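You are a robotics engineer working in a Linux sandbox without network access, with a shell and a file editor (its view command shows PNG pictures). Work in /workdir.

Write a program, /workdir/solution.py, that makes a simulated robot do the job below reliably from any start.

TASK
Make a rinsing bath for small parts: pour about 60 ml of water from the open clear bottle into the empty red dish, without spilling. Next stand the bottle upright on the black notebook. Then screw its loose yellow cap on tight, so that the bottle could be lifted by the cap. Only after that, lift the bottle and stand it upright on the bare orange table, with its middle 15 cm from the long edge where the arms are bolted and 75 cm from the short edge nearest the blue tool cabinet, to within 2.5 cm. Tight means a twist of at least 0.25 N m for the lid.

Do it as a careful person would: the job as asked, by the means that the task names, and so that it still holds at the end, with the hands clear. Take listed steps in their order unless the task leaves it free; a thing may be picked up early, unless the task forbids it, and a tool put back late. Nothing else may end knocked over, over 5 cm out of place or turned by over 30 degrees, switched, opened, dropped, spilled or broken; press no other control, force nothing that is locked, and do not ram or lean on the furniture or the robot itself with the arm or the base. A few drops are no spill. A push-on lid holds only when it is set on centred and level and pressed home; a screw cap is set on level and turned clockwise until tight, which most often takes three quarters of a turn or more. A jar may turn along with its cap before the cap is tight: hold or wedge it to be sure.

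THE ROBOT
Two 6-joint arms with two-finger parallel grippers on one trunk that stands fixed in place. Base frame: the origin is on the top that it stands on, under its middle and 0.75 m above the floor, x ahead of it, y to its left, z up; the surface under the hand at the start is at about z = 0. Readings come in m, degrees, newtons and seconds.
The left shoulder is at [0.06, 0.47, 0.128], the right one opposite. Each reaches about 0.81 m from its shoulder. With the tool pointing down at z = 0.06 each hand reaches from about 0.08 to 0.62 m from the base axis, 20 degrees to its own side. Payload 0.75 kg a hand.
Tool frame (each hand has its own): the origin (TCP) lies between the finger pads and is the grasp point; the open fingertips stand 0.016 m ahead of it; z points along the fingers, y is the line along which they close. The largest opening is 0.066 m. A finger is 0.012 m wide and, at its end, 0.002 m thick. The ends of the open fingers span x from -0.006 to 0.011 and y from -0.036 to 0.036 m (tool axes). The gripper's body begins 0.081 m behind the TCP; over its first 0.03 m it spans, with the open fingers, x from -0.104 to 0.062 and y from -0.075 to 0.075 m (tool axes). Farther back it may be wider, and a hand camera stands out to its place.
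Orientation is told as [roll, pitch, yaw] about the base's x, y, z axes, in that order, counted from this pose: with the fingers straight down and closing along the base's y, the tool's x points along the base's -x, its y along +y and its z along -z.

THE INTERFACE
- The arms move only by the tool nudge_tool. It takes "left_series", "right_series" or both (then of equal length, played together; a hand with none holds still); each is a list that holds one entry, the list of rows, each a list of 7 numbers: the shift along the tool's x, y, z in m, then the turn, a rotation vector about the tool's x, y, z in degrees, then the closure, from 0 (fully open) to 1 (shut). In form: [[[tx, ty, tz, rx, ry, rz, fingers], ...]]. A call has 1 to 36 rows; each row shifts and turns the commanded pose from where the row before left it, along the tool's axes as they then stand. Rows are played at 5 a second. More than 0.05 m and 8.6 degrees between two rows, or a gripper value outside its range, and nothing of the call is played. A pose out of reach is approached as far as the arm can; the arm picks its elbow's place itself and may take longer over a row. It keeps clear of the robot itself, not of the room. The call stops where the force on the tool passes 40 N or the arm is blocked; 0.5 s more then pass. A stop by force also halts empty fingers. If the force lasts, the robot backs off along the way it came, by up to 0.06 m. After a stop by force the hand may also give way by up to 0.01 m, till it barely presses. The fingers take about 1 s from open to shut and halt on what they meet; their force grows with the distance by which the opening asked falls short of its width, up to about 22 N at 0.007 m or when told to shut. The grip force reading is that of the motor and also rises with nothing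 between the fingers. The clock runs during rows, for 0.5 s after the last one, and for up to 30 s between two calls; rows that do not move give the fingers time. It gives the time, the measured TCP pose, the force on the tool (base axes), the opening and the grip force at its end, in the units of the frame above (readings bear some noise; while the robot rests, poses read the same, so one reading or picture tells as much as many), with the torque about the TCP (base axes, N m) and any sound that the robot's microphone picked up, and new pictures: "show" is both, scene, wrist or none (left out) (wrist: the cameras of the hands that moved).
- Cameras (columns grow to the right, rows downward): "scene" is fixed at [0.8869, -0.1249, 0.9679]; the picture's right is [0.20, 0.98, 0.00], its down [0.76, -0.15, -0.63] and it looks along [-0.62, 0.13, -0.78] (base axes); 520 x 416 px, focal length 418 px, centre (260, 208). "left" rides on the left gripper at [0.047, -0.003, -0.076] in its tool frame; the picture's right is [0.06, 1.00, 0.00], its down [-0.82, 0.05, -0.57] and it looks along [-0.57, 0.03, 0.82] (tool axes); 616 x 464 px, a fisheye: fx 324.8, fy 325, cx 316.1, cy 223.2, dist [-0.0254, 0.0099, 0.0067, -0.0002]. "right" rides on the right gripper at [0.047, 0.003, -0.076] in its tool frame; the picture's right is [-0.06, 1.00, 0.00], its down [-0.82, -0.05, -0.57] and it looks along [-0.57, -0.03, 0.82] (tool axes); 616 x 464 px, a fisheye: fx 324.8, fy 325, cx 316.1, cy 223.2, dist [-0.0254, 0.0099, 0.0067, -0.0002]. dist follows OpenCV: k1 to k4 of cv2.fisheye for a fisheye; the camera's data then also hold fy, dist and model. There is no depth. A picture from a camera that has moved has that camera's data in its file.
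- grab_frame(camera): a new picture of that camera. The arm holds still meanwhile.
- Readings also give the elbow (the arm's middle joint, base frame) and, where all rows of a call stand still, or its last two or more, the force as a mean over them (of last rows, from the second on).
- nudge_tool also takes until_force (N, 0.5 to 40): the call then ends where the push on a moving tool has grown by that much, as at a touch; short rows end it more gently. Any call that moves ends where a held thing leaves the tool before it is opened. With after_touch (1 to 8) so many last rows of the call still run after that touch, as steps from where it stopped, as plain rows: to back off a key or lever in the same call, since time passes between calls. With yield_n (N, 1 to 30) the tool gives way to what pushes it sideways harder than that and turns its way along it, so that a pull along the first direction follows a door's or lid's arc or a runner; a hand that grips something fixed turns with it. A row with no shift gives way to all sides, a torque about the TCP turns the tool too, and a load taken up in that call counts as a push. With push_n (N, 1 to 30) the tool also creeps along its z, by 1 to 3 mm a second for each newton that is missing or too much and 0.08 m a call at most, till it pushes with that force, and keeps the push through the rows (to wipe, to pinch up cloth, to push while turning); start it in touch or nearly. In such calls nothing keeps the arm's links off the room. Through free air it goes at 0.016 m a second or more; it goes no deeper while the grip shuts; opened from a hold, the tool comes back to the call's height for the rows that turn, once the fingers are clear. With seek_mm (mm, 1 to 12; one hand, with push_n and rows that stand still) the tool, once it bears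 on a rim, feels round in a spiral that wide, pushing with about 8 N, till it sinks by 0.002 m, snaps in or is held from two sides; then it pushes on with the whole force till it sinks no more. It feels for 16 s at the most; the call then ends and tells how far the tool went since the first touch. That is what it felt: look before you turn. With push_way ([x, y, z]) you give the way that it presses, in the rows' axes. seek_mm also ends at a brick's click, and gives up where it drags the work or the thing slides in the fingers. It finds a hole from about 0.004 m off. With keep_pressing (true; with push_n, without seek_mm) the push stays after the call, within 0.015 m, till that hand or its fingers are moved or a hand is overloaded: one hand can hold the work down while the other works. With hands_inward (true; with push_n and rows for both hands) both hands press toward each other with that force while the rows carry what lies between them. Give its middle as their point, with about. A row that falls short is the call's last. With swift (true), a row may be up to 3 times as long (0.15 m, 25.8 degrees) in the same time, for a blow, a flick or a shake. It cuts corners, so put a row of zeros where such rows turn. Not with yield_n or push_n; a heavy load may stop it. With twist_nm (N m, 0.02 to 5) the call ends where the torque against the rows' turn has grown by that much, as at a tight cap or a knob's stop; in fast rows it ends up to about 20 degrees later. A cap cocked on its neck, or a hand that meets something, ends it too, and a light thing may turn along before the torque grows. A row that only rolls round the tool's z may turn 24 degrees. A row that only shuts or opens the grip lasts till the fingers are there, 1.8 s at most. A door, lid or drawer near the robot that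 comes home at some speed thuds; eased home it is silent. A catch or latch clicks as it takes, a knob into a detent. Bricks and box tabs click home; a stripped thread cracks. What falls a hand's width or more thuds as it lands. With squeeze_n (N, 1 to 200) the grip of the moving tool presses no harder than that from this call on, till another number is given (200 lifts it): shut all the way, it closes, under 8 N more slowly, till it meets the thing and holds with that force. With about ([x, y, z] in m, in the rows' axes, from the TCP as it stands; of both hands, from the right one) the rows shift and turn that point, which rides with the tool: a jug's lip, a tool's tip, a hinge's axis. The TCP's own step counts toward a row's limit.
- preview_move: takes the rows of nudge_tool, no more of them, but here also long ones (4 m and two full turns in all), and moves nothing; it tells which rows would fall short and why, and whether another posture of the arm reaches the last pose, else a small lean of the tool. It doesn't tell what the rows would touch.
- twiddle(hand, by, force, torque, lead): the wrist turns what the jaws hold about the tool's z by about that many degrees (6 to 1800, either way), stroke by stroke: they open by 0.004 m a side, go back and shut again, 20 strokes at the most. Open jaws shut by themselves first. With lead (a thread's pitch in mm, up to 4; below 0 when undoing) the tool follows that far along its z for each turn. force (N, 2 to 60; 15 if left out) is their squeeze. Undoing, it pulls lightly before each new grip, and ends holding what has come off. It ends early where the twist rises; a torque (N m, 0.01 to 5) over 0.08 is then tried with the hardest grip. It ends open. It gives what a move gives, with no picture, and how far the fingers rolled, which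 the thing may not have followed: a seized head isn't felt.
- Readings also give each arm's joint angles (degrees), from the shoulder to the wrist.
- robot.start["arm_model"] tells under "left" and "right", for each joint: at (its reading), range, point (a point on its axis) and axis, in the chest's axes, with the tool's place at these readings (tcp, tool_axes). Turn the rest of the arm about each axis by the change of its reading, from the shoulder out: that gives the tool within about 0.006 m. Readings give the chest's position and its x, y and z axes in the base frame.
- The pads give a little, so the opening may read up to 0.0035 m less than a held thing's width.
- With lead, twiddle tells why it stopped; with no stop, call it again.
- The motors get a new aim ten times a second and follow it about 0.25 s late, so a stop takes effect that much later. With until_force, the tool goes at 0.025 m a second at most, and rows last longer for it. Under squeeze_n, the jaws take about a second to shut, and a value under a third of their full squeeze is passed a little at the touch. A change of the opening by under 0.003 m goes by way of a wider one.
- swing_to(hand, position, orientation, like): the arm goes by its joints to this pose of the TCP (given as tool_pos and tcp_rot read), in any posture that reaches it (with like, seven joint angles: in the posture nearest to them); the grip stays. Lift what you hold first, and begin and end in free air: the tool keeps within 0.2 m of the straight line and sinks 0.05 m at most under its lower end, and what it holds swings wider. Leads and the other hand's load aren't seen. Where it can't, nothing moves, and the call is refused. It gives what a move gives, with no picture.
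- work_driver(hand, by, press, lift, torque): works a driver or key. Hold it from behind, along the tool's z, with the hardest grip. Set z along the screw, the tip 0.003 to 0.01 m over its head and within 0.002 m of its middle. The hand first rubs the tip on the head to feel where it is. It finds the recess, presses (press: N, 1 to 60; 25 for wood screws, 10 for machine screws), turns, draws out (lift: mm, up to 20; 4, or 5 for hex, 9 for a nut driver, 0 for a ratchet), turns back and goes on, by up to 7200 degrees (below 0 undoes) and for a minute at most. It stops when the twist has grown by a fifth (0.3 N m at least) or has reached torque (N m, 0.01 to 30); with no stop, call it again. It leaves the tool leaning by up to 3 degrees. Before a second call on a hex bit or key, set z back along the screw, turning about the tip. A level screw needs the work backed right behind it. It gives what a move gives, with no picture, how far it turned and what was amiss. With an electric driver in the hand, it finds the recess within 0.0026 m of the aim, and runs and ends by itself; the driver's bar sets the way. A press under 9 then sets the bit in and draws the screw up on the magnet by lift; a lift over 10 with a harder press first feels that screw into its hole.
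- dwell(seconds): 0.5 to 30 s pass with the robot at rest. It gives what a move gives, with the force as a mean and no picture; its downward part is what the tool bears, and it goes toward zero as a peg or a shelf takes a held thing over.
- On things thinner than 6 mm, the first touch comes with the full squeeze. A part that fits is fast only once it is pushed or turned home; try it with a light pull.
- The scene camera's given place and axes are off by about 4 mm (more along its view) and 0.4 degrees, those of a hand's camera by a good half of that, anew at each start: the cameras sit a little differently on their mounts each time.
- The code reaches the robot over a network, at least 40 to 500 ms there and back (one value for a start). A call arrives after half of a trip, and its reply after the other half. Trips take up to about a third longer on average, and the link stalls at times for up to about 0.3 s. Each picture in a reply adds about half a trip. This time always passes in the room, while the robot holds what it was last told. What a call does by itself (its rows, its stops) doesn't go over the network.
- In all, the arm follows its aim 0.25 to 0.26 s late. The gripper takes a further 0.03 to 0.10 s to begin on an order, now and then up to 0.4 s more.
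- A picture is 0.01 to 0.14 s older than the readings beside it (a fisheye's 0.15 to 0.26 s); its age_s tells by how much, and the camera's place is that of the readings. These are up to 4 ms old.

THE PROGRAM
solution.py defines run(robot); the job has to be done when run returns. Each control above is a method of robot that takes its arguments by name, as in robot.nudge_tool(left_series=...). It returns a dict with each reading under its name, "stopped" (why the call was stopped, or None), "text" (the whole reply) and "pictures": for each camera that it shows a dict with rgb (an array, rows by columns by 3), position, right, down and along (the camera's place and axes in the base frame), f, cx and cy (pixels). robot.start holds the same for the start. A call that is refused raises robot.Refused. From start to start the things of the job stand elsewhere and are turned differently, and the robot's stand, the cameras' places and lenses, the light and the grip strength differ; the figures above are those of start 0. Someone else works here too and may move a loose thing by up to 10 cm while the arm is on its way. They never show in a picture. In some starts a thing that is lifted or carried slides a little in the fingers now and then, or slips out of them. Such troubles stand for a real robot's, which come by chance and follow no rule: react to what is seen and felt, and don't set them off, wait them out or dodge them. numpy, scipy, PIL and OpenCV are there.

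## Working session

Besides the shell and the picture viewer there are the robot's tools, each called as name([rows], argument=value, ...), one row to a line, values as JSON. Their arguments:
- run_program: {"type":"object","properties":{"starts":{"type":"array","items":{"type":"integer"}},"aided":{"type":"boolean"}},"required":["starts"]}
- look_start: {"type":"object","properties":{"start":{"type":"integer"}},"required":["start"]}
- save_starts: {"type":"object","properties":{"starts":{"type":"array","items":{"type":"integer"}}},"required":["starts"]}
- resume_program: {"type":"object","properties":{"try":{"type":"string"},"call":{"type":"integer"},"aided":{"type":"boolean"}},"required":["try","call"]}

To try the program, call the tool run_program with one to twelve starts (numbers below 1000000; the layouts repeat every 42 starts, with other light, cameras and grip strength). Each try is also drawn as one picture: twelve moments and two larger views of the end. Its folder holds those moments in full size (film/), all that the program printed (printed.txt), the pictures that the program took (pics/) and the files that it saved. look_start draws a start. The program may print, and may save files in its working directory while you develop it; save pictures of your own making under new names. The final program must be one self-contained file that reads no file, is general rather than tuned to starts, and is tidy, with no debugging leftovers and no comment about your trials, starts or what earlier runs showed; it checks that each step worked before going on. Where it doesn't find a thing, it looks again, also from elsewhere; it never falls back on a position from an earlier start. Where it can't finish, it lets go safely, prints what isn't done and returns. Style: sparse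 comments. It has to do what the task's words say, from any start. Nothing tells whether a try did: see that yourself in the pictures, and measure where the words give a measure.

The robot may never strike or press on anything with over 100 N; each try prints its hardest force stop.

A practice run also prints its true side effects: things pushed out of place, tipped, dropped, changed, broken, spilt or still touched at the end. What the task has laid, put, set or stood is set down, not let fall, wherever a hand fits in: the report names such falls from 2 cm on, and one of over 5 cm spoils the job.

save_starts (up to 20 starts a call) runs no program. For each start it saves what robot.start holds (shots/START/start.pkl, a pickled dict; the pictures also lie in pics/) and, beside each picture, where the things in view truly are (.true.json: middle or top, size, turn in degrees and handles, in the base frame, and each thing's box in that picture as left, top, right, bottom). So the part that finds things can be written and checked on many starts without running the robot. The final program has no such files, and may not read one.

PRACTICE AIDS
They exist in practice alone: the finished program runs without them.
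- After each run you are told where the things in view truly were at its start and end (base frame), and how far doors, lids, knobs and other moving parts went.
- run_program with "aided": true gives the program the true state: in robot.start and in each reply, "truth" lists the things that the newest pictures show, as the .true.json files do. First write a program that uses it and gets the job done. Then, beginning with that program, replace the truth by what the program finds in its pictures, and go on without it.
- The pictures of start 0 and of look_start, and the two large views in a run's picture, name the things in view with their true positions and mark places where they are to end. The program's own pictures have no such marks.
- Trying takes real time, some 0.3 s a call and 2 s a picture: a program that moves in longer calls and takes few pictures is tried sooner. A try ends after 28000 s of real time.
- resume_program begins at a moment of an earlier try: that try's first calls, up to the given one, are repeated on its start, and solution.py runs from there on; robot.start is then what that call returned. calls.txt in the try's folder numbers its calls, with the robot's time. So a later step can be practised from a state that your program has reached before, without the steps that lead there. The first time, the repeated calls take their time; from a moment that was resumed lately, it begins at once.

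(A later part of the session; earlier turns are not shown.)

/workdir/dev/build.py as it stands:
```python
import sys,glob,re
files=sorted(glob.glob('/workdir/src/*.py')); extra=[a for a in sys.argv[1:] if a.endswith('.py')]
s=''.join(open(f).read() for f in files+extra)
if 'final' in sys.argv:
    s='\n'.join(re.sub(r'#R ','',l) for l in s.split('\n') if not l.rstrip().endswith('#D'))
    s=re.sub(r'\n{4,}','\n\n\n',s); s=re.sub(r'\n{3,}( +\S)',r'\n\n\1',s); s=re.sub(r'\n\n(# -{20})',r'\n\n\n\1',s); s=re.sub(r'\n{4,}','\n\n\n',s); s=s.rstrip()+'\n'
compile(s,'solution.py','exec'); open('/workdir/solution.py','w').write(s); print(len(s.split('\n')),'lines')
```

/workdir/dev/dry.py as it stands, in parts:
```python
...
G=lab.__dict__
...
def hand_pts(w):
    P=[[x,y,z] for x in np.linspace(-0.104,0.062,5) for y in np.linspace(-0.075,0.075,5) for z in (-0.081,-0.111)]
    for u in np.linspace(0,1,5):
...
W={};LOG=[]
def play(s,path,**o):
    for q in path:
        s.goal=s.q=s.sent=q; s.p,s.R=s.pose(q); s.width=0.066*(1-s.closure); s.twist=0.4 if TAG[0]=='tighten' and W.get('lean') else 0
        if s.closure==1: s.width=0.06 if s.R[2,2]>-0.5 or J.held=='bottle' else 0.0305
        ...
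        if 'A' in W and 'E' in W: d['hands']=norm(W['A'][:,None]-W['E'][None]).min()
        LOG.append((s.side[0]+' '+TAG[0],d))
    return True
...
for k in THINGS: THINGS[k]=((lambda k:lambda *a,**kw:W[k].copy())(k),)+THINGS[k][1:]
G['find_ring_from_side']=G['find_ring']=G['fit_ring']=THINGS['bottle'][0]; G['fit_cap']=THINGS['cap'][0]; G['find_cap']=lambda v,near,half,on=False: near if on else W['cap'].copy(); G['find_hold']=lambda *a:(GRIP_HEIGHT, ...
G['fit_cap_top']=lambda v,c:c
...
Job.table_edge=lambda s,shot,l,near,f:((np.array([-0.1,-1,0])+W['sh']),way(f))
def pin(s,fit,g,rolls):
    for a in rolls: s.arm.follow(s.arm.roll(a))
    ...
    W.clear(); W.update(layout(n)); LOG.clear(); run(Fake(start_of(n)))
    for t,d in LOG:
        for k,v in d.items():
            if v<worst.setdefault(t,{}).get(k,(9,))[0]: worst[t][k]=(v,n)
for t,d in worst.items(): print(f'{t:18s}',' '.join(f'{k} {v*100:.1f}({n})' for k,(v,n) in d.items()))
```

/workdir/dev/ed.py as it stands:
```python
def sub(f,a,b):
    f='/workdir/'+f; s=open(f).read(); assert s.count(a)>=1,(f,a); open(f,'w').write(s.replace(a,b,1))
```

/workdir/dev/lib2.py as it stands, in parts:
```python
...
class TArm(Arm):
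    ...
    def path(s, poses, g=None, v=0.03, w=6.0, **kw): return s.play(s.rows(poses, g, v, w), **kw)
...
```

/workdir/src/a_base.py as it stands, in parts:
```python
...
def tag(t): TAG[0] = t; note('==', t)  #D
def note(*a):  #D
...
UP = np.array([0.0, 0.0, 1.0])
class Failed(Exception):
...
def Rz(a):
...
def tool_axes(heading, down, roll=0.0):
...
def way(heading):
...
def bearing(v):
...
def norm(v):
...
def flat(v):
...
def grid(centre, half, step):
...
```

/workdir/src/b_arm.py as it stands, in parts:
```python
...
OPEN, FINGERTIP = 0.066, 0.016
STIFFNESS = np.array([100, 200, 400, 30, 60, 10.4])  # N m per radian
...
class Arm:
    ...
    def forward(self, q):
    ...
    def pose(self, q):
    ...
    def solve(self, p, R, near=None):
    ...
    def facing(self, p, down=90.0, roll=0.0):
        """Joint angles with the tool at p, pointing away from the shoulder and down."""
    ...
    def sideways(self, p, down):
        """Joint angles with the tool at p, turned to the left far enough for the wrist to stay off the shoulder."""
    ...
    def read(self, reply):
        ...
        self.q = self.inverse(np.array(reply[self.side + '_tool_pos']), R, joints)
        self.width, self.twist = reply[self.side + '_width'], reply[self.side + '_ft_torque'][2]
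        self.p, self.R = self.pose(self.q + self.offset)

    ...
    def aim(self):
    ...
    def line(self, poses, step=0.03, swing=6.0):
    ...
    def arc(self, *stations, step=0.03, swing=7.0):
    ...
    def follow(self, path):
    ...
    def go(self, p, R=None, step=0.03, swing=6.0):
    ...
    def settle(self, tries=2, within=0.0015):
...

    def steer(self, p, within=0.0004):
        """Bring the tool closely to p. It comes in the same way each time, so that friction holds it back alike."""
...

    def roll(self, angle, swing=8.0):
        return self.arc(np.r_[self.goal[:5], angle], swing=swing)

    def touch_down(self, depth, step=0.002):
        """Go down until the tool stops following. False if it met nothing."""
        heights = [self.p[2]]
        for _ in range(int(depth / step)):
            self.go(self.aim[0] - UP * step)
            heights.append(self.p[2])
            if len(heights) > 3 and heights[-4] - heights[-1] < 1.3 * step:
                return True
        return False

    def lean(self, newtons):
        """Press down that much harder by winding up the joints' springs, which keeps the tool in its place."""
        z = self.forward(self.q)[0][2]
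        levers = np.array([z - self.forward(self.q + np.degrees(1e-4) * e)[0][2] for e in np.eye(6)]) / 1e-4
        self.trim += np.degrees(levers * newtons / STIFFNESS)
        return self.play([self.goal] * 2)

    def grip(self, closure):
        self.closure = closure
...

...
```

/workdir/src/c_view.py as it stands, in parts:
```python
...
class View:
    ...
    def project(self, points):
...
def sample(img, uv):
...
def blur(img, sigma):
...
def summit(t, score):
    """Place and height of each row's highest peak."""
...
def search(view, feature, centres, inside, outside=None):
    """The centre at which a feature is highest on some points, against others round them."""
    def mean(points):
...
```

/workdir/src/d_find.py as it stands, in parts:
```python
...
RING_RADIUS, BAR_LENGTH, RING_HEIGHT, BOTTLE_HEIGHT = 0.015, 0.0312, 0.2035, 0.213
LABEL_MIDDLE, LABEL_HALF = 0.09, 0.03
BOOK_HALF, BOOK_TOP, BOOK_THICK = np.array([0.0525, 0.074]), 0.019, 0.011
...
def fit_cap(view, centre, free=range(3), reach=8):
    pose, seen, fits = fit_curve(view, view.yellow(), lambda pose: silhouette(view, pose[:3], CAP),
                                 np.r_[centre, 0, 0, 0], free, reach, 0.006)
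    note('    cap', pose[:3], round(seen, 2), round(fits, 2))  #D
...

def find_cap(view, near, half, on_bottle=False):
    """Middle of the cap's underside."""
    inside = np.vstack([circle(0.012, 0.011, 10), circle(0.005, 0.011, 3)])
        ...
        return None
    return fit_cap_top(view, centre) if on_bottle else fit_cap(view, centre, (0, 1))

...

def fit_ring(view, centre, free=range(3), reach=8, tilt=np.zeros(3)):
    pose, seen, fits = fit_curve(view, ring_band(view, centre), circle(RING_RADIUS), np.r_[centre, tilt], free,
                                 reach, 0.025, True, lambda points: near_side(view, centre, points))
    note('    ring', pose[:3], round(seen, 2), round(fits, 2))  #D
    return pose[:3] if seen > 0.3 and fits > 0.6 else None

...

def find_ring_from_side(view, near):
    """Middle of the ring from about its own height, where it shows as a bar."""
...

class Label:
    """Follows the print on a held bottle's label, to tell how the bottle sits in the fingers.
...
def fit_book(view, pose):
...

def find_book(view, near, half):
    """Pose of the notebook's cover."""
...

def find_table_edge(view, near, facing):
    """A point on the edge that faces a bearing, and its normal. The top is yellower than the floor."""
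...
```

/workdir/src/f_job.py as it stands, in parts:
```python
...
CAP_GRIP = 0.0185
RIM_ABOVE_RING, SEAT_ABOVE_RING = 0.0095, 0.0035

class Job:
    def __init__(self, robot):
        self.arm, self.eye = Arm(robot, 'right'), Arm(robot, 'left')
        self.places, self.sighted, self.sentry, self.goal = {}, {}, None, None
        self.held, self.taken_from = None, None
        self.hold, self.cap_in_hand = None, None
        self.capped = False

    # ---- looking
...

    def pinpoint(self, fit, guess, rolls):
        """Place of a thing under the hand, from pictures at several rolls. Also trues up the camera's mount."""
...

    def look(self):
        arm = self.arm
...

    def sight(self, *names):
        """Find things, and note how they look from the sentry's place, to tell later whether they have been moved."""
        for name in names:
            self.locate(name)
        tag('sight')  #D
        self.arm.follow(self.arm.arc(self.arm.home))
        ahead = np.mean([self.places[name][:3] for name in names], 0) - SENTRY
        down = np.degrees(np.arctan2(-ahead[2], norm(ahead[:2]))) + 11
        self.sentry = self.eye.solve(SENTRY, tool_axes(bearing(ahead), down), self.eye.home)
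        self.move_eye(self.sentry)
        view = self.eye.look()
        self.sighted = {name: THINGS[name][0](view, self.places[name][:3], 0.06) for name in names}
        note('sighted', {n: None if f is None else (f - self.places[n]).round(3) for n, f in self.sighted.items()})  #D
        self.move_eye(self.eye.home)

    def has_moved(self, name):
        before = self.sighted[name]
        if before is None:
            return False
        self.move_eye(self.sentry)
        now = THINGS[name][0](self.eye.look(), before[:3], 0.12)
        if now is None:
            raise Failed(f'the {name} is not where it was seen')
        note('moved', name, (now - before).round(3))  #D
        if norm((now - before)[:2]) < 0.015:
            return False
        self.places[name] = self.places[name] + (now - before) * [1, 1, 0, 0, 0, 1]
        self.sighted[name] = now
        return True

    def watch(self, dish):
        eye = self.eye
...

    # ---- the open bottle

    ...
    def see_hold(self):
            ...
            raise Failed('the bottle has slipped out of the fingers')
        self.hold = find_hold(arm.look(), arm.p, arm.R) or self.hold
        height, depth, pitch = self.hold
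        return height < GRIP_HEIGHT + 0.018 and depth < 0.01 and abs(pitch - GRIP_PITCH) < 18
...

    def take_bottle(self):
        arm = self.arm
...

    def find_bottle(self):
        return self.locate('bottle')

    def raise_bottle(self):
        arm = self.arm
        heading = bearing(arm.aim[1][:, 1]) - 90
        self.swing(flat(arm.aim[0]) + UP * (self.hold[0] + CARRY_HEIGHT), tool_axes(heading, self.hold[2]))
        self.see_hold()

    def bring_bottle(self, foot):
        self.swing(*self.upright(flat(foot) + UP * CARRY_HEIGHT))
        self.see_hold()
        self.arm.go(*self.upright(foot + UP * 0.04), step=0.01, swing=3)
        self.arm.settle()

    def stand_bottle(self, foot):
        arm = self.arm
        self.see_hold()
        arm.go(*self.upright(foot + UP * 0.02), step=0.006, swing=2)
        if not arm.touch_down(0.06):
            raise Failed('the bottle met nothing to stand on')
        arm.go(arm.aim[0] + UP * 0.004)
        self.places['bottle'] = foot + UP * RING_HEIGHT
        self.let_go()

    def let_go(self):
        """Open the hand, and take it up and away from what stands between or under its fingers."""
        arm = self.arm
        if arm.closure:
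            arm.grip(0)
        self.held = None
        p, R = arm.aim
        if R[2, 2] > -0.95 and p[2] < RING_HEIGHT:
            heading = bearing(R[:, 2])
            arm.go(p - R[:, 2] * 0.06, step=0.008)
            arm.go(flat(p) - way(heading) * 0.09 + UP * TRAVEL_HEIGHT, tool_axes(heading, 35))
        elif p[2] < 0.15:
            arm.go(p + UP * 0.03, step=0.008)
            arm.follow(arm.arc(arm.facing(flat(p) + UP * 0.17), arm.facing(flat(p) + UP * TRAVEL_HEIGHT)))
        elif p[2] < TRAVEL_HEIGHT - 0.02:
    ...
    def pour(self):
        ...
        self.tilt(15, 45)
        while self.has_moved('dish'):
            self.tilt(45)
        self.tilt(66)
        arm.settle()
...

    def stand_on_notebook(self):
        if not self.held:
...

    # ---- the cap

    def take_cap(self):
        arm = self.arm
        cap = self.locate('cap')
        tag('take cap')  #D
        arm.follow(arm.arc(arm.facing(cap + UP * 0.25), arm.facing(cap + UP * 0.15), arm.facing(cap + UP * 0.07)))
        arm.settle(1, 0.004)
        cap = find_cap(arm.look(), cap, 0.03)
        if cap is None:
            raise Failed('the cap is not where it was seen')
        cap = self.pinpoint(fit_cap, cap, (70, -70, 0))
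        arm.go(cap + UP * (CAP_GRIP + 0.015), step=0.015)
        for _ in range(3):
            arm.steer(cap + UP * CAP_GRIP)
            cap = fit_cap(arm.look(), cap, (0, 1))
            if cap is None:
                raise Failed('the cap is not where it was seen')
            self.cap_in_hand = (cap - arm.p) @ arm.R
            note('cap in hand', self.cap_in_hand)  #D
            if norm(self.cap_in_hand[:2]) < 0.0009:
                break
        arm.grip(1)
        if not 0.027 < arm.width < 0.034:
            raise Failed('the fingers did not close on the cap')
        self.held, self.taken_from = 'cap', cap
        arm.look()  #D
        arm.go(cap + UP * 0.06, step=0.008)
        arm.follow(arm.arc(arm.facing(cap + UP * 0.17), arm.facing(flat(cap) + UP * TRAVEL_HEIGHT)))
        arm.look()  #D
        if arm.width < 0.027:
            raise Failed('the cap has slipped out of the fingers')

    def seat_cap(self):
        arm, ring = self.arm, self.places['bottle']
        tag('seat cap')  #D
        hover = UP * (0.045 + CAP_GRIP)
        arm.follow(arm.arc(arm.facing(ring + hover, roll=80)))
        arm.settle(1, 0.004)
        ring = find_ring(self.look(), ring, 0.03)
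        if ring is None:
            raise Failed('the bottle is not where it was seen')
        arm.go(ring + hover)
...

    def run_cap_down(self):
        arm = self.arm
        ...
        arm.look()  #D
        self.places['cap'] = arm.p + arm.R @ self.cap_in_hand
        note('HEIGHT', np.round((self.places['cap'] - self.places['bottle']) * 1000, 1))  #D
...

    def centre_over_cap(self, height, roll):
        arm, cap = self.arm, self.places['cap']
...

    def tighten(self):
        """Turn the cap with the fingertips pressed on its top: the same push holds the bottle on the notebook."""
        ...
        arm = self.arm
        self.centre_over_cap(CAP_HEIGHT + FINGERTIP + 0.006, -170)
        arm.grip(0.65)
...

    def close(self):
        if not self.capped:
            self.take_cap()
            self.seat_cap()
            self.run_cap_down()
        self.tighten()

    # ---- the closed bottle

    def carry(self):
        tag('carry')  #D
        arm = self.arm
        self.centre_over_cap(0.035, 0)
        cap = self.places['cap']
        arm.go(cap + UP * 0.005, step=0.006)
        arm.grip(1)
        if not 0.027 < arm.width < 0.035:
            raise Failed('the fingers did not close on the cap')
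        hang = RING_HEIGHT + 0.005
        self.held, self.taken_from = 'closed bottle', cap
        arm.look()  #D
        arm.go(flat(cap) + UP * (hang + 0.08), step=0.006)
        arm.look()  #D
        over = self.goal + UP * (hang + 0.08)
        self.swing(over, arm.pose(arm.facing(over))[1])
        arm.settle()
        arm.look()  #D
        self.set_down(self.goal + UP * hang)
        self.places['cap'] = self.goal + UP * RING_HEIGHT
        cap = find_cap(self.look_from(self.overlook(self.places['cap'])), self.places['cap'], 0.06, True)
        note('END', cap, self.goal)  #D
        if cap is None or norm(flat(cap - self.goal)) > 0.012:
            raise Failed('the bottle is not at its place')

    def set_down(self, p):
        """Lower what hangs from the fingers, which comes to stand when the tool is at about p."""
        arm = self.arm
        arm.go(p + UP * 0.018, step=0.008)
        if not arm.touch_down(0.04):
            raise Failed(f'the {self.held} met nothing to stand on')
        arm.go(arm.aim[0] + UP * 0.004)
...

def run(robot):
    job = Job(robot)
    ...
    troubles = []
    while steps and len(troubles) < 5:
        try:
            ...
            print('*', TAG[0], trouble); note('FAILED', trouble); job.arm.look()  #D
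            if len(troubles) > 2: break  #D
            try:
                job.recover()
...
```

View /workdir/dev/v.png

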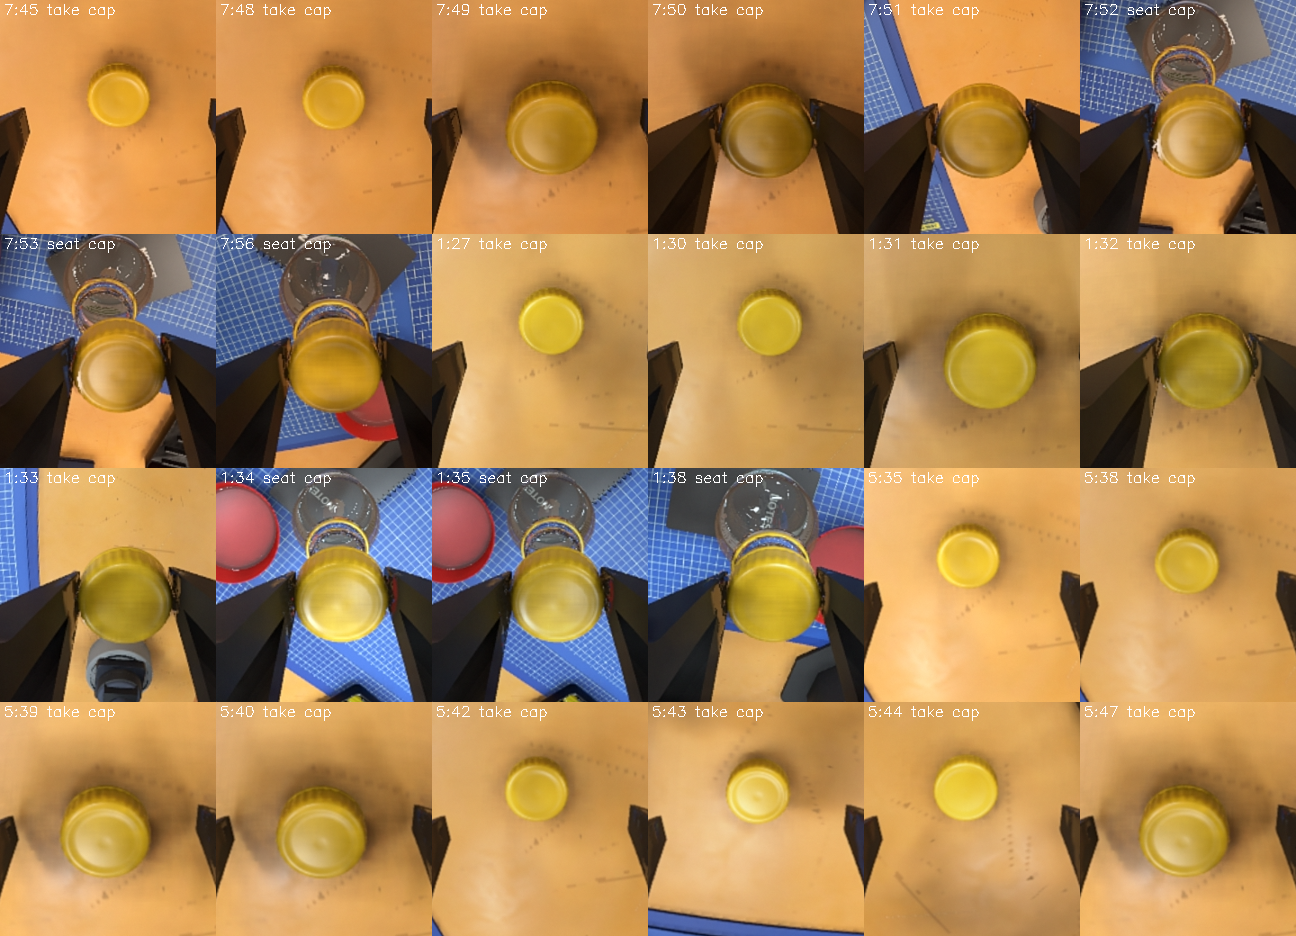

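```bash
cd /workdir && cp -r src dev/src_v2 && cat > dev/p1.py <<'EOF'
import re
from ed import sub
def cut(f,a,b,new):
    f='/workdir/'+f; s=open(f).read(); i=s.index(a); j=s.index(b,i+1) if b else len(s); open(f,'w').write(s[:i]+new+s[j:])
A='src/b_arm.py'
cut(A,'    def steer(','    def roll(','''    def levers(self):
        """How far the tool goes for a radian of each joint."""
        p = self.forward(self.q)[0]
        return np.array([self.forward(self.q + np.degrees(1e-4) * e)[0] - p for e in np.eye(6)]) / 1e-4

    def coax(self, miss, within=0.0005):
        """Wind up the base and the wrist, which move in jerks, against a level miss. False if there is none."""
        levers = self.levers()[[0, 4], :2]
        short = np.linalg.solve(levers.T, miss[:2]) * norm(levers)
        step = np.sign(short) * np.maximum(0.6 * np.abs(short), 0.0005) * (np.abs(short) > within)
        self.trim[[0, 4]] += np.degrees(step / norm(levers))
        return step.any()

    def steer(self, p):
        for _ in range(20):
            if not self.coax(p - self.p):
                break
            self.follow([self.goal])

    def descend(self, p):
        """Bring the upright tool down closely to p, learning on the way how far it trails."""
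        self.go(p + UP * 0.022, step=0.008)
        for above in (0.013, 0.006):
            self.go(p + UP * above, step=0.003)
            self.trim += self.goal - self.offset - self.q
        self.go(p, step=0.002)
        self.steer(p)

''')
cut(A,'    def touch_down(','    def grip(','''    def touch_down(self, depth, step=0.002):
        """Go down until the tool stops following or bears on something. False if it met nothing."""
        heights, loads = [self.p[2]], []
        for _ in range(int(depth / step)):
            if not self.play(self.line([(self.aim[0] - UP * step, self.aim[1])])):
                return True
            heights.append(self.p[2])
            loads.append(self.load)
            if len(loads) > 2 and (heights[-4] - heights[-1] < 1.3 * step or loads[-1] - max(loads[-3:-1]) > 10):
                return True
        return False

    def lean(self, newtons):
        """Press down that much harder by winding up the joints' springs, which keeps the tool in its place."""
        self.trim -= np.degrees(self.levers()[:, 2] * newtons / STIFFNESS)
        return self.play([self.goal] * 2)

''')
sub(A,"        self.width, self.twist = reply[self.side + '_width'], reply[self.side + '_ft_torque'][2]\n","        self.width = reply[self.side + '_width']\n        self.load, self.twist = reply[self.side + '_ft_force'][2], reply[self.side + '_ft_torque'][2]\n")

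D='src/d_find.py'
sub(D,"def find_cap(view, near, half, on_bottle=False):\n    \"\"\"Middle of the cap's underside.\"\"\"","def find_cap(view, near, half):\n    \"\"\"Middle of the cap's underside, on the table or on the bottle.\"\"\"")
sub(D,"if on_bottle else","if near[2] > 0.1 else")
sub(D,"return pose[:3] if seen > 0.3 and fits > 0.6 else None","return pose[:3] if seen > 0.2 and fits > 0.6 else None")
sub(D,"def fit_ring(view, centre, free=range(3), reach=8, tilt=np.zeros(3)):","def fit_ring(view, centre, free=range(3), reach=8):")
sub(D,"np.r_[centre, tilt], free","np.r_[centre, 0, 0, 0], free")
cut(D,'def find_ring_from_side','class Label','''def find_bar(view, near, thick):
    """Middle of the ring or the cap from about its own height, where it shows as a bar."""
    r, g, b = cv2.split(view.img)
    side, step = way(bearing(near - view.c) + 90), 0.00025
    across, up, rows = np.arange(-0.04, 0.04, step), np.arange(-0.016 - thick, 0.016 + thick, step), int(thick / step)
    gold = sample(np.minimum(r, 1.3 * g) - b, view.project(near + across[:, None] * side + up[:, None, None] * UP))
    bar = cv2.morphologyEx(blur(gold, 2), cv2.MORPH_TOPHAT, np.ones((rows + 33, 1)))
    row, column = np.unravel_index(np.argmax(cv2.blur(bar, (110, rows + 1))), bar.shape)
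    slope = gaussian_filter1d(bar[max(row - rows // 2 - 2, 0):row + rows // 2 + 3].mean(0), 3, order=1)
    ends, strength = summit(across, np.array([slope * (across < across[column] - 0.008),
                                              -slope * (across > across[column] + 0.008)]))
    found = view.c + (near + ends.mean() * side + up[row] * UP - view.c) * BAR_LENGTH / (ends[1] - ends[0])
    note('    bar', found, (found - near) @ Rz(bearing(near - view.c)) * 1000, strength.round(1))  #D
    return found if strength.min() > 2 and norm(found - near) < 0.025 else None


''')
cut(D,'def find_book','def find_table_edge','''def find_book(view, near, half, turns=range(0, 180, 12), least=0.2):
    """Pose of the notebook's cover."""
    grey = blur(np.clip(view.grey(), -0.5, -0.2), 2)
    inside = np.vstack([rectangle(BOOK_HALF - 0.01, n=4), rectangle(BOOK_HALF / 2, n=1)])
    outside, centres = rectangle(BOOK_HALF + 0.018, n=4), grid(near, [half, half, 0], 0.008)
    (centre, score), yaw = max(((search(view, grey, centres, inside @ Rz(a).T, outside @ Rz(a).T), a) for a in turns),
                               key=lambda found: found[0][1])
    note('    book search', centre, yaw, round(score, 2))  #D
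    return fit_book(view, np.r_[centre, 0, 0, yaw]) if score > least else None


''')

J='src/f_job.py'
cut(J,'    def pinpoint(','    def look(self)','''    def pinpoint(self, fit, guess, rolls, by_size):
        """Place of a thing under the hand, from pictures at several rolls. Also trues up the camera's mount."""
        arm, rows, sides = self.arm, [[0, 0, 0, 0.1, 0]], [[0]]
        for angle in rolls:
            arm.follow(arm.roll(angle))
            view = self.look()
            found = fit(view, guess)
            if found is None:
                raise Failed('a thing under the hand went out of sight')
            axes = np.linalg.svd((found - view.c)[None])[2] * [[by_size], [1], [1]]
            rows.append(np.c_[axes, -axes @ arm.R[:, :2]])
            sides.append(axes @ found)
        x, misfit = np.linalg.lstsq(np.vstack(rows), np.concatenate(sides), rcond=None)[:2]
        note('pinpoint', x, np.sqrt(misfit))  #D
        if misfit[0] > 0.002 ** 2 or abs(x[2] - guess[2]) > 0.015:
            raise Failed('the pictures of a thing under the hand disagree')
        arm.mount = (arm.mount[0] + [x[3], x[4], 0], arm.mount[1])
        return x[:3]

''')
cut(J,'    def sight(','    def watch(','''    def sight(self, *names):
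        """Find things, and note how they look from the sentry's place, to tell later whether they have been moved."""
        for name in names:
            self.locate(name)
        tag('sight')  #D
        self.arm.follow(self.arm.arc(self.arm.home))
        ahead = np.mean([self.places[name][:3] for name in names], 0) - SENTRY
        down = np.degrees(np.arctan2(-ahead[2], norm(ahead[:2]))) + 11
        self.sentry = self.eye.solve(SENTRY, tool_axes(bearing(ahead), down), self.eye.home)
        self.move_eye(self.sentry)
        view, book = self.eye.look(), self.places['notebook']
        self.sighted['notebook'] = find_book(view, book[:3], 0.048, [book[5]], 0.1)
        if 'dish' in names:
            self.sighted['dish'] = find_dish(view, self.places['dish'][:3], 0.06)
        note('sighted', {n: None if f is None else (f - self.places[n]).round(3) for n, f in self.sighted.items()})  #D
        self.move_eye(self.eye.home)

    def check_place(self, name, fit):
        before, place = self.sighted[name], self.places[name]
        # A thing that was in doubt once and has been found in the same place since needs no second look.
        if before is None or norm((self.doubted.get(name, np.inf) - place)[:2]) < 0.01:
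            return
        self.move_eye(self.sentry)
        now = fit(self.eye.look(), before)
        note('moved', name, None if now is None else (now - before).round(3))  #D
        if now is None or norm((now - before)[:2]) > 0.012:
            self.doubted[name] = place
            raise Failed(f'the {name} is not where it was seen')

''')
sub(J,"self.places, self.sighted, self.sentry, self.goal = {}, {}, None, None","self.places, self.goal = {}, None\n        self.sentry, self.sighted, self.doubted = None, {}, {}")
sub(J,"self.hold, self.cap_in_hand = None, None","self.hold, self.label, self.cap_in_hand = None, None, None")
sub(J,"# ---- the open bottle","# ---- the bottle")
sub(J,"        self.hold = find_hold(arm.look(), arm.p, arm.R) or self.hold\n","        self.hold = self.label.hold(arm.look(), arm.p, arm.R) or (SHOULDER_HEIGHT, 0.0, self.hold[2])\n")
sub(D,"LABEL_MIDDLE, LABEL_HALF = 0.09, 0.03","LABEL_MIDDLE, LABEL_HALF, SHOULDER_HEIGHT = 0.09, 0.03, 0.135")
cut(J,'    def take_bottle(','    def raise_bottle(','''    def find_bottle(self):
        """Middle of the bottle's foot."""
        name = 'cap' if self.capped else 'bottle'
        foot = self.locate(name) - UP * RING_HEIGHT
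        if foot[2] > BOOK_TOP / 2 and not self.on_notebook(foot, 0):
            self.places[name][2] = RING_HEIGHT + 0.004
            foot = self.locate(name) - UP * RING_HEIGHT
        return foot

    def take_bottle(self):
        arm, foot = self.arm, self.find_bottle()
        tag('take bottle')  #D
        bar, thick = (RING_HEIGHT + CAP_HEIGHT / 2, CAP_HEIGHT + 0.003) if self.capped else (RING_HEIGHT, 0.002)
        grasp = arm.sideways(foot + UP * GRIP_HEIGHT, GRIP_PITCH)
        R = arm.pose(grasp)[1]
        heading = bearing(R[:, 2])
        arm.follow(arm.arc(arm.solve(foot - way(heading) * 0.1 + UP * 0.29, tool_axes(heading, 30), grasp)))
        for back, trust in ((0.08, 0.0), (0.0, 0.5)):
            arm.go(foot - way(heading) * back + UP * (bar - R[2] @ arm.mount[0]), R, step=0.015)
            arm.settle()
            neck = find_bar(arm.look(), foot + UP * bar, thick)
            if neck is None:
                raise Failed('the bottle is not where it was seen')
            foot = foot + flat(neck - foot) - way(heading) * (1 - trust) * (way(heading) @ (neck - foot))
        arm.go(foot + UP * 0.15, step=0.008)
        arm.settle()
        arm.go(foot + UP * GRIP_HEIGHT, step=0.006)
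        arm.settle(1, 0.003)
        arm.grip(1)
        if not 0.055 < arm.width < 0.0645:
            raise Failed('the fingers did not close on the bottle')
        self.held, self.taken_from, self.hold = 'bottle', foot, (GRIP_HEIGHT, 0.0, GRIP_PITCH)
        self.label = Label(arm.look(), arm.p, arm.R, self.hold)
        for lift, step in ((0.03, 0.005), (CARRY_HEIGHT, 0.01)):
            arm.go(foot + UP * (self.hold[0] + lift), step=step)
            if not self.see_hold() or self.hold[0] > GRIP_HEIGHT + 0.012:
                raise Failed('the bottle has slid in the fingers')

''')
sub(J,"if not arm.touch_down(0.06):\n            raise Failed('the bottle met","if not arm.touch_down(0.1):\n            raise Failed('the bottle met")
sub(J,"        self.places['bottle'] = foot + UP * RING_HEIGHT\n","        self.places['cap' if self.capped else 'bottle'] = foot + UP * RING_HEIGHT\n")
sub(J,"        while self.has_moved('dish'):\n            self.tilt(45)\n","        self.check_place('dish', fit_dish)\n")
cut(J,'    def stand_on_notebook(','    # ---- the cap','''    def on_notebook(self, foot, margin):
        book = self.places['notebook']
        note('on book', (foot - book[:3]) @ Rz(book[5]))  #D
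        return np.all(np.abs((foot - book[:3]) @ Rz(book[5]))[:2] < BOOK_HALF - margin)

    def stand_on_notebook(self):
        if not self.held:
            self.sight('notebook')
            self.take_bottle()
        tag('notebook')  #D
        self.move_eye(self.sentry)
        self.bring_bottle(self.spot_on_notebook())
        self.check_place('notebook', fit_book)
        self.stand_bottle(self.spot_on_notebook())
        self.move_eye(self.eye.home)
        if not self.on_notebook(self.find_bottle(), 0.025):
            raise Failed('the bottle is not well on the notebook')

''')
cut(J,'    def take_cap(','    def run_cap_down(','''    def take_cap(self):
        arm = self.arm
        cap = self.locate('cap')
        tag('take cap')  #D
        arm.follow(arm.arc(arm.facing(cap + UP * 0.25), arm.facing(cap + UP * 0.15), arm.facing(cap + UP * 0.07)))
        arm.settle(1, 0.004)
        cap = find_cap(arm.look(), cap, 0.03)
        if cap is None:
            raise Failed('the cap is not where it was seen')
        cap = self.pinpoint(fit_cap, cap, (70, -70, 0), 0.3)
        arm.descend(cap + UP * CAP_GRIP)
        for _ in range(3):
            cap = fit_cap(arm.look(), cap)
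            if cap is None:
                raise Failed('the cap is not where it was seen')
            self.cap_in_hand = (cap - arm.p) @ arm.R * [1, 0, 1]
            note('cap in hand', (cap - arm.p) @ arm.R)  #D
            if norm(flat(cap - arm.p)) < 0.0009:
                break
            arm.steer(cap)
        arm.grip(1)
        if not 0.027 < arm.width < 0.034:
            raise Failed('the fingers did not close on the cap')
        self.held, self.taken_from = 'cap', cap
        self.see_cap()
        arm.go(cap + UP * 0.06, step=0.008)
        self.see_cap()
        arm.follow(arm.arc(arm.facing(cap + UP * 0.17), arm.facing(flat(cap) + UP * TRAVEL_HEIGHT)))
        self.see_cap()

    def held_cap(self):
        return self.arm.p + self.arm.R @ self.cap_in_hand

    def see_cap(self):
        arm = self.arm
        if arm.width < 0.027:
            raise Failed('the cap has slipped out of the fingers')
        view = arm.look()  #D
        seen = fit_cap(view, self.held_cap())  #D
        note('SEE CAP', None if seen is None else np.round((seen - arm.p) @ arm.R * 1000, 1))  #D

    def seat_cap(self):
        arm, ring = self.arm, self.places['bottle']
        tag('seat cap')  #D
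        hover = UP * (0.045 + CAP_GRIP)
        arm.follow(arm.arc(arm.facing(ring + hover, roll=80)))
        arm.settle(1, 0.004)
        self.see_cap()
        ring = find_ring(self.look(), ring, 0.03)
        if ring is None:
            raise Failed('the bottle is not where it was seen')
        arm.go(ring + hover)
        ring = self.places['bottle'] = self.pinpoint(fit_ring, ring, (80, -40, -160), 0)
        for _ in range(4):
            arm.descend(ring + UP * (RIM_ABOVE_RING + 0.005) - arm.R @ self.cap_in_hand)
            seen = fit_ring(self.look(), ring, (0, 1), 5)
            ring = ring if seen is None else seen
            arm.steer(ring - arm.R @ self.cap_in_hand)
            if self.feel_for_neck(ring):
                arm.touch_down(0.012, 0.0015)
                arm.look()  #D
                note('HEIGHT', np.round((self.held_cap() - ring) * 1000, 1))  #D
                return
        raise Failed('the cap does not go over the neck')

    def feel_for_neck(self, ring):
        """Lower the cap lightly, rolling it to and fro so that it can slide on the rim, until it drops over the neck."""
        arm, tries = self.arm, 0
        give = (arm.levers()[:, 2] ** 2 / STIFFNESS).sum()
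        for i in range(40):
            miss = ring - self.held_cap()
            note('FEEL', tries, np.round(-miss * 1000, 1), round((arm.p - arm.aim[0])[2] / give, 1))  #D
            if -miss[2] < RIM_ABOVE_RING - 0.003:
                return True
            bearing_down = (arm.p - arm.aim[0])[2] > 5 * give
            tries += bearing_down
            arm.coax(miss + way(tries // 4 * 137) * min(tries // 4, 3) * 0.0005)
            goal = arm.solve(arm.aim[0] - UP * 0.001 * (not bearing_down), arm.aim[1])
            arm.follow([np.r_[goal[:5], -160 + 4 * (-1) ** i]])
        return False

''')
sub(J,"RIM_ABOVE_RING, SEAT_ABOVE_RING = 0.0095, 0.0035","RIM_ABOVE_RING = 0.011")
sub(J,"self.places['cap'] = arm.p + arm.R @ self.cap_in_hand","self.places['cap'] = self.held_cap()")
cut(J,'    def centre_over_cap(','    def tighten(','''    def centre_over_cap(self):
        arm, cap = self.arm, self.places['cap']
        arm.go(flat(arm.aim[0]) + UP * max(arm.aim[0][2], cap[2] + 0.055), step=0.008)
        arm.follow(arm.arc(arm.facing(cap + UP * 0.055, roll=-170), swing=8))
        for half in (0.024, 0.003, 0.003):
            cap = find_cap(arm.look(), cap, half)
            if cap is None:
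                raise Failed('the cap is not to be seen on the bottle')
            self.places['cap'] = cap
            if half > 0.01:
                arm.descend(cap + UP * (CAP_HEIGHT + FINGERTIP + 0.007))
            elif norm(flat(cap - arm.p)) < 0.001:
                break
            arm.steer(cap)

''')
sub(J,"self.centre_over_cap(CAP_HEIGHT + FINGERTIP + 0.006, -170)","self.centre_over_cap()")
cut(J,'    def close(','def run(robot)','''    def close(self):
        if self.troubled and not self.on_notebook(self.find_bottle(), 0.025):
            self.stand_on_notebook()
        if not self.capped:
            self.take_cap()
            self.seat_cap()
            self.run_cap_down()
        self.tighten()

    def carry(self):
        self.take_bottle()
        tag('carry')  #D
        self.bring_bottle(self.goal)
        self.stand_bottle(self.goal)
        foot = self.find_bottle()
        note('END', foot, self.goal)  #D
        if norm(flat(foot - self.goal)) > 0.012:
            raise Failed('the bottle is not at its place')

    # ---- after a mishap

    def recover(self):
        """Put back what the hand still holds, and take both hands clear."""
        tag('recover')  #D
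        arm, self.troubled = self.arm, True
        if self.held:
            arm.grip(1)
        if self.held == 'bottle' and arm.width > 0.045:
            if norm(flat(arm.aim[0] - self.taken_from)) > 0.02:
                self.raise_bottle()
                self.move_eye(self.eye.home)
                self.bring_bottle(self.taken_from)
            self.stand_bottle(self.taken_from)
        elif self.held == 'cap' and arm.width > 0.02:
            cap = self.taken_from
            if norm(flat(arm.aim[0] - cap)) > 0.02:
                arm.go(flat(arm.aim[0]) + UP * TRAVEL_HEIGHT, step=0.01)
                arm.follow(arm.arc(*(arm.facing(cap + UP * z) for z in (TRAVEL_HEIGHT, 0.17))))
            arm.follow(arm.arc(arm.facing(cap + UP * (CAP_GRIP + 0.02)), step=0.015))
            arm.touch_down(0.04)
        self.let_go()
        self.move_eye(self.eye.home)


''')
sub(J,"        self.capped = False\n","        self.capped = self.troubled = False\n")
sub(J,"            if len(troubles) > 2: break  #D\n","")
sub(J,"while steps and len(troubles) < 5:","while steps and len(troubles) < 3:  #D\n    #R while steps and len(troubles) < 5:")
sub('dev/dry.py',"G['find_ring_from_side']=G['find_ring']","G['find_bar']=lambda v,near,t:near\nG['find_ring']")
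sub('dev/dry.py',"G['find_cap']=lambda v,near,half,on=False: near if on else W['cap'].copy(); G['find_hold']=lambda *a:(GRIP_HEIGHT,0.0,GRIP_PITCH);","G['find_cap']=lambda v,near,half: W['bottle'].copy() if near[2]>0.1 else W['cap'].copy(); THINGS['cap']=(G['find_cap'],)+THINGS['cap'][1:]; Label.__init__=lambda *a:None; Label.hold=lambda *a:(GRIP_HEIGHT,0.0,GRIP_PITCH); G['fit_dish']=G['fit_book']=lambda v,p:p;")
sub('dev/dry.py',"def pin(s,fit,g,rolls):","def pin(s,fit,g,rolls,t):")
sub('dev/dry.py',"s.width=0.066*(1-s.closure);","s.width=0.066*(1-s.closure); s.load=0;")
EOF
cd dev && python p1.py && cd .. && python dev/build.py && python dev/dry.py | grep -v "^ok" | cut -c1-200 | tail -30
```

```text
1253 lines
r survey           margin 2.0(0) q5 107.7(22) pole 10.6(1) wheel 10.6(9) dish 23.2(0) base 17.5(0) bottle 11.5(8)
r locate notebook  margin 2.3(20) q5 89.6(35) pole 9.8(1) wheel 12.6(8) dish 27.1(33) base 23.9(35) bottle 13.8(8)
r locate dish      margin 7.2(25) q5 95.4(35) pole 21.4(23) wheel 11.3(33) dish 26.6(35) base 20.3(41) bottle 17.2(4)
r sight            margin 7.2(4) q5 107.2(28) pole 25.0(23) wheel 11.3(33) dish 26.4(39) base 20.4(0) bottle 18.3(4)
l sight            margin 9.6(11) q5 54.8(7) pole 4.3(33) wheel 6.7(20) dish 26.0(23) base 22.9(26) bottle 8.9(10) hands 10.0(33)
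r locate bottle    margin 7.1(25) q5 58.1(5) pole 3.4(2) wheel 11.5(11) dish 22.7(1) base 15.8(20) bottle 8.2(18) hands 45.6(2)
r take bottle      margin 8.3(20) q5 55.5(5) pole 4.4(2) wheel 2.0(8) dish 0.6(4) base 2.4(37) bottle 0.9(5) hands 45.8(2)
r pour             margin 10.4(41) q5 59.4(16) pole 7.5(20) wheel 4.5(37) dish 4.0(17) base 4.8(27) floor 5.1(9) hands 11.0(20)
l pour             margin 5.0(1) q5 34.1(23) pole 4.3(33) wheel 4.0(23) dish 10.9(20) base 22.9(26) hands 11.1(20)
l notebook         margin 8.5(1) q5 40.8(23) pole 4.3(33) wheel 4.2(23) dish 12.5(23) base 22.9(26) hands 20.5(23) bottle 24.3(28)
r notebook         margin 11.7(20) q5 55.5(5) pole 35.1(1) wheel 2.0(8) dish 2.0(12) base 6.2(20) hands 18.5(1) bottle 1.6(15)
r locate cap       margin 3.3(9) q5 58.1(5) pole 4.7(22) wheel 4.3(8) dish 21.1(1) base 14.3(5) bottle 4.1(18) hands 47.2(1)
r take cap         margin 9.4(9) q5 44.1(18) pole 10.6(25) wheel 16.7(2) dish 3.9(8) base 2.4(9) bottle 11.9(1) hands 53.9(1)
r seat cap         margin 11.0(13) q5 91.1(20) pole 8.0(28) wheel 3.4(8) dish 18.8(1) base 16.6(24) hands 45.6(28)
r screw            margin 5.0(0) q5 91.1(20) pole 26.2(1) wheel 3.0(8) dish 18.7(1) base 19.3(20) hands 49.4(28)
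r tighten          margin 5.0(3) q5 92.5(20) pole 26.2(1) wheel 3.3(8) dish 19.7(1) base 20.0(20) bottle 2.1(25) hands 49.2(28)
r carry            margin 9.7(27) q5 58.0(5) pole 14.3(25) wheel 2.1(8) dish 1.2(4) base 1.2(27) hands 59.2(1) bottle 1.6(12)
```

```bash
cd /workdir && python - <<'EOF'
import sys; sys.path.insert(0,'dev')
from ed import sub
sub('dev/dry.py',"    P=[[x,y,z] for x in np.linspace(-0.104,0.062,5) for y in np.linspace(-0.075,0.075,5) for z in (-0.081,-0.111)]","    P=[[x,y*(0.075 if abs(x)<0.031 else 0.03),z] for x in (-0.104,-0.065,-0.03,0.03,0.062) for y in np.linspace(-1,1,5) for z in (-0.076,-0.111)]")
sub('dev/dry.py',"LOG.append((s.side[0]+' '+TAG[0],d))","LOG.append((s.side[0]+' '+TAG[0]+('*' if J.capped else ''),d))")
sub('dev/dry.py',"    for t,d in LOG:\n","    m={}\n    for t,d in LOG:\n        for k in ('dish','wheel','base'):\n            if d[k]<0.022: m[t,k]=min(m.get((t,k),9),round(d[k]*100,1))\n    if m: print(n,m)\n    for t,d in LOG:\n")
EOF
python dev/dry.py | grep -v "^ok" | grep -v "^[rl] " | cut -c1-200 | tail -30
```

```text
2 {('r carry*', 'dish'): np.float64(2.1)}
3 {('r carry*', 'dish'): np.float64(2.0)}
4 {('r take bottle', 'dish'): np.float64(0.9)}
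6 {('r carry*', 'dish'): np.float64(2.0)}
8 {('r take bottle', 'dish'): np.float64(1.7), ('r notebook', 'wheel'): np.float64(2.0), ('r take bottle*', 'wheel'): np.float64(2.0), ('r carry*', 'wheel'): np.float64(2.1), ('r carry*', 'dish'): np.
9 {('r carry*', 'dish'): np.float64(2.1)}
10 {('r carry*', 'dish'): np.float64(2.0)}
11 {('r carry*', 'dish'): np.float64(2.1)}
14 {('r carry*', 'dish'): np.float64(2.1)}
15 {('r carry*', 'dish'): np.float64(2.1)}
16 {('r carry*', 'dish'): np.float64(2.0)}
17 {('r carry*', 'dish'): np.float64(2.1)}
18 {('r carry*', 'dish'): np.float64(2.1)}
20 {('r carry*', 'dish'): np.float64(2.1)}
22 {('r carry*', 'dish'): np.float64(2.1)}
23 {('r take bottle', 'dish'): np.float64(1.7)}
24 {('r carry*', 'dish'): np.float64(2.1)}
25 {('r take bottle', 'dish'): np.float64(1.7), ('r carry*', 'dish'): np.float64(2.1)}
26 {('r carry*', 'dish'): np.float64(2.1)}
27 {('r carry*', 'dish'): np.float64(2.0)}
28 {('r carry*', 'dish'): np.float64(2.1)}
29 {('r carry*', 'dish'): np.float64(2.1)}
31 {('r carry*', 'dish'): np.float64(2.1)}
32 {('r take bottle', 'dish'): np.float64(2.1), ('r carry*', 'dish'): np.float64(2.1)}
33 {('r take bottle', 'dish'): np.float64(1.7)}
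35 {('r carry*', 'dish'): np.float64(2.1)}
36 {('r carry*', 'dish'): np.float64(2.1)}
38 {('r carry*', 'dish'): np.float64(2.1)}
39 {('r carry*', 'dish'): np.float64(2.1)}
40 {('r carry*', 'dish'): np.float64(2.1)}
```

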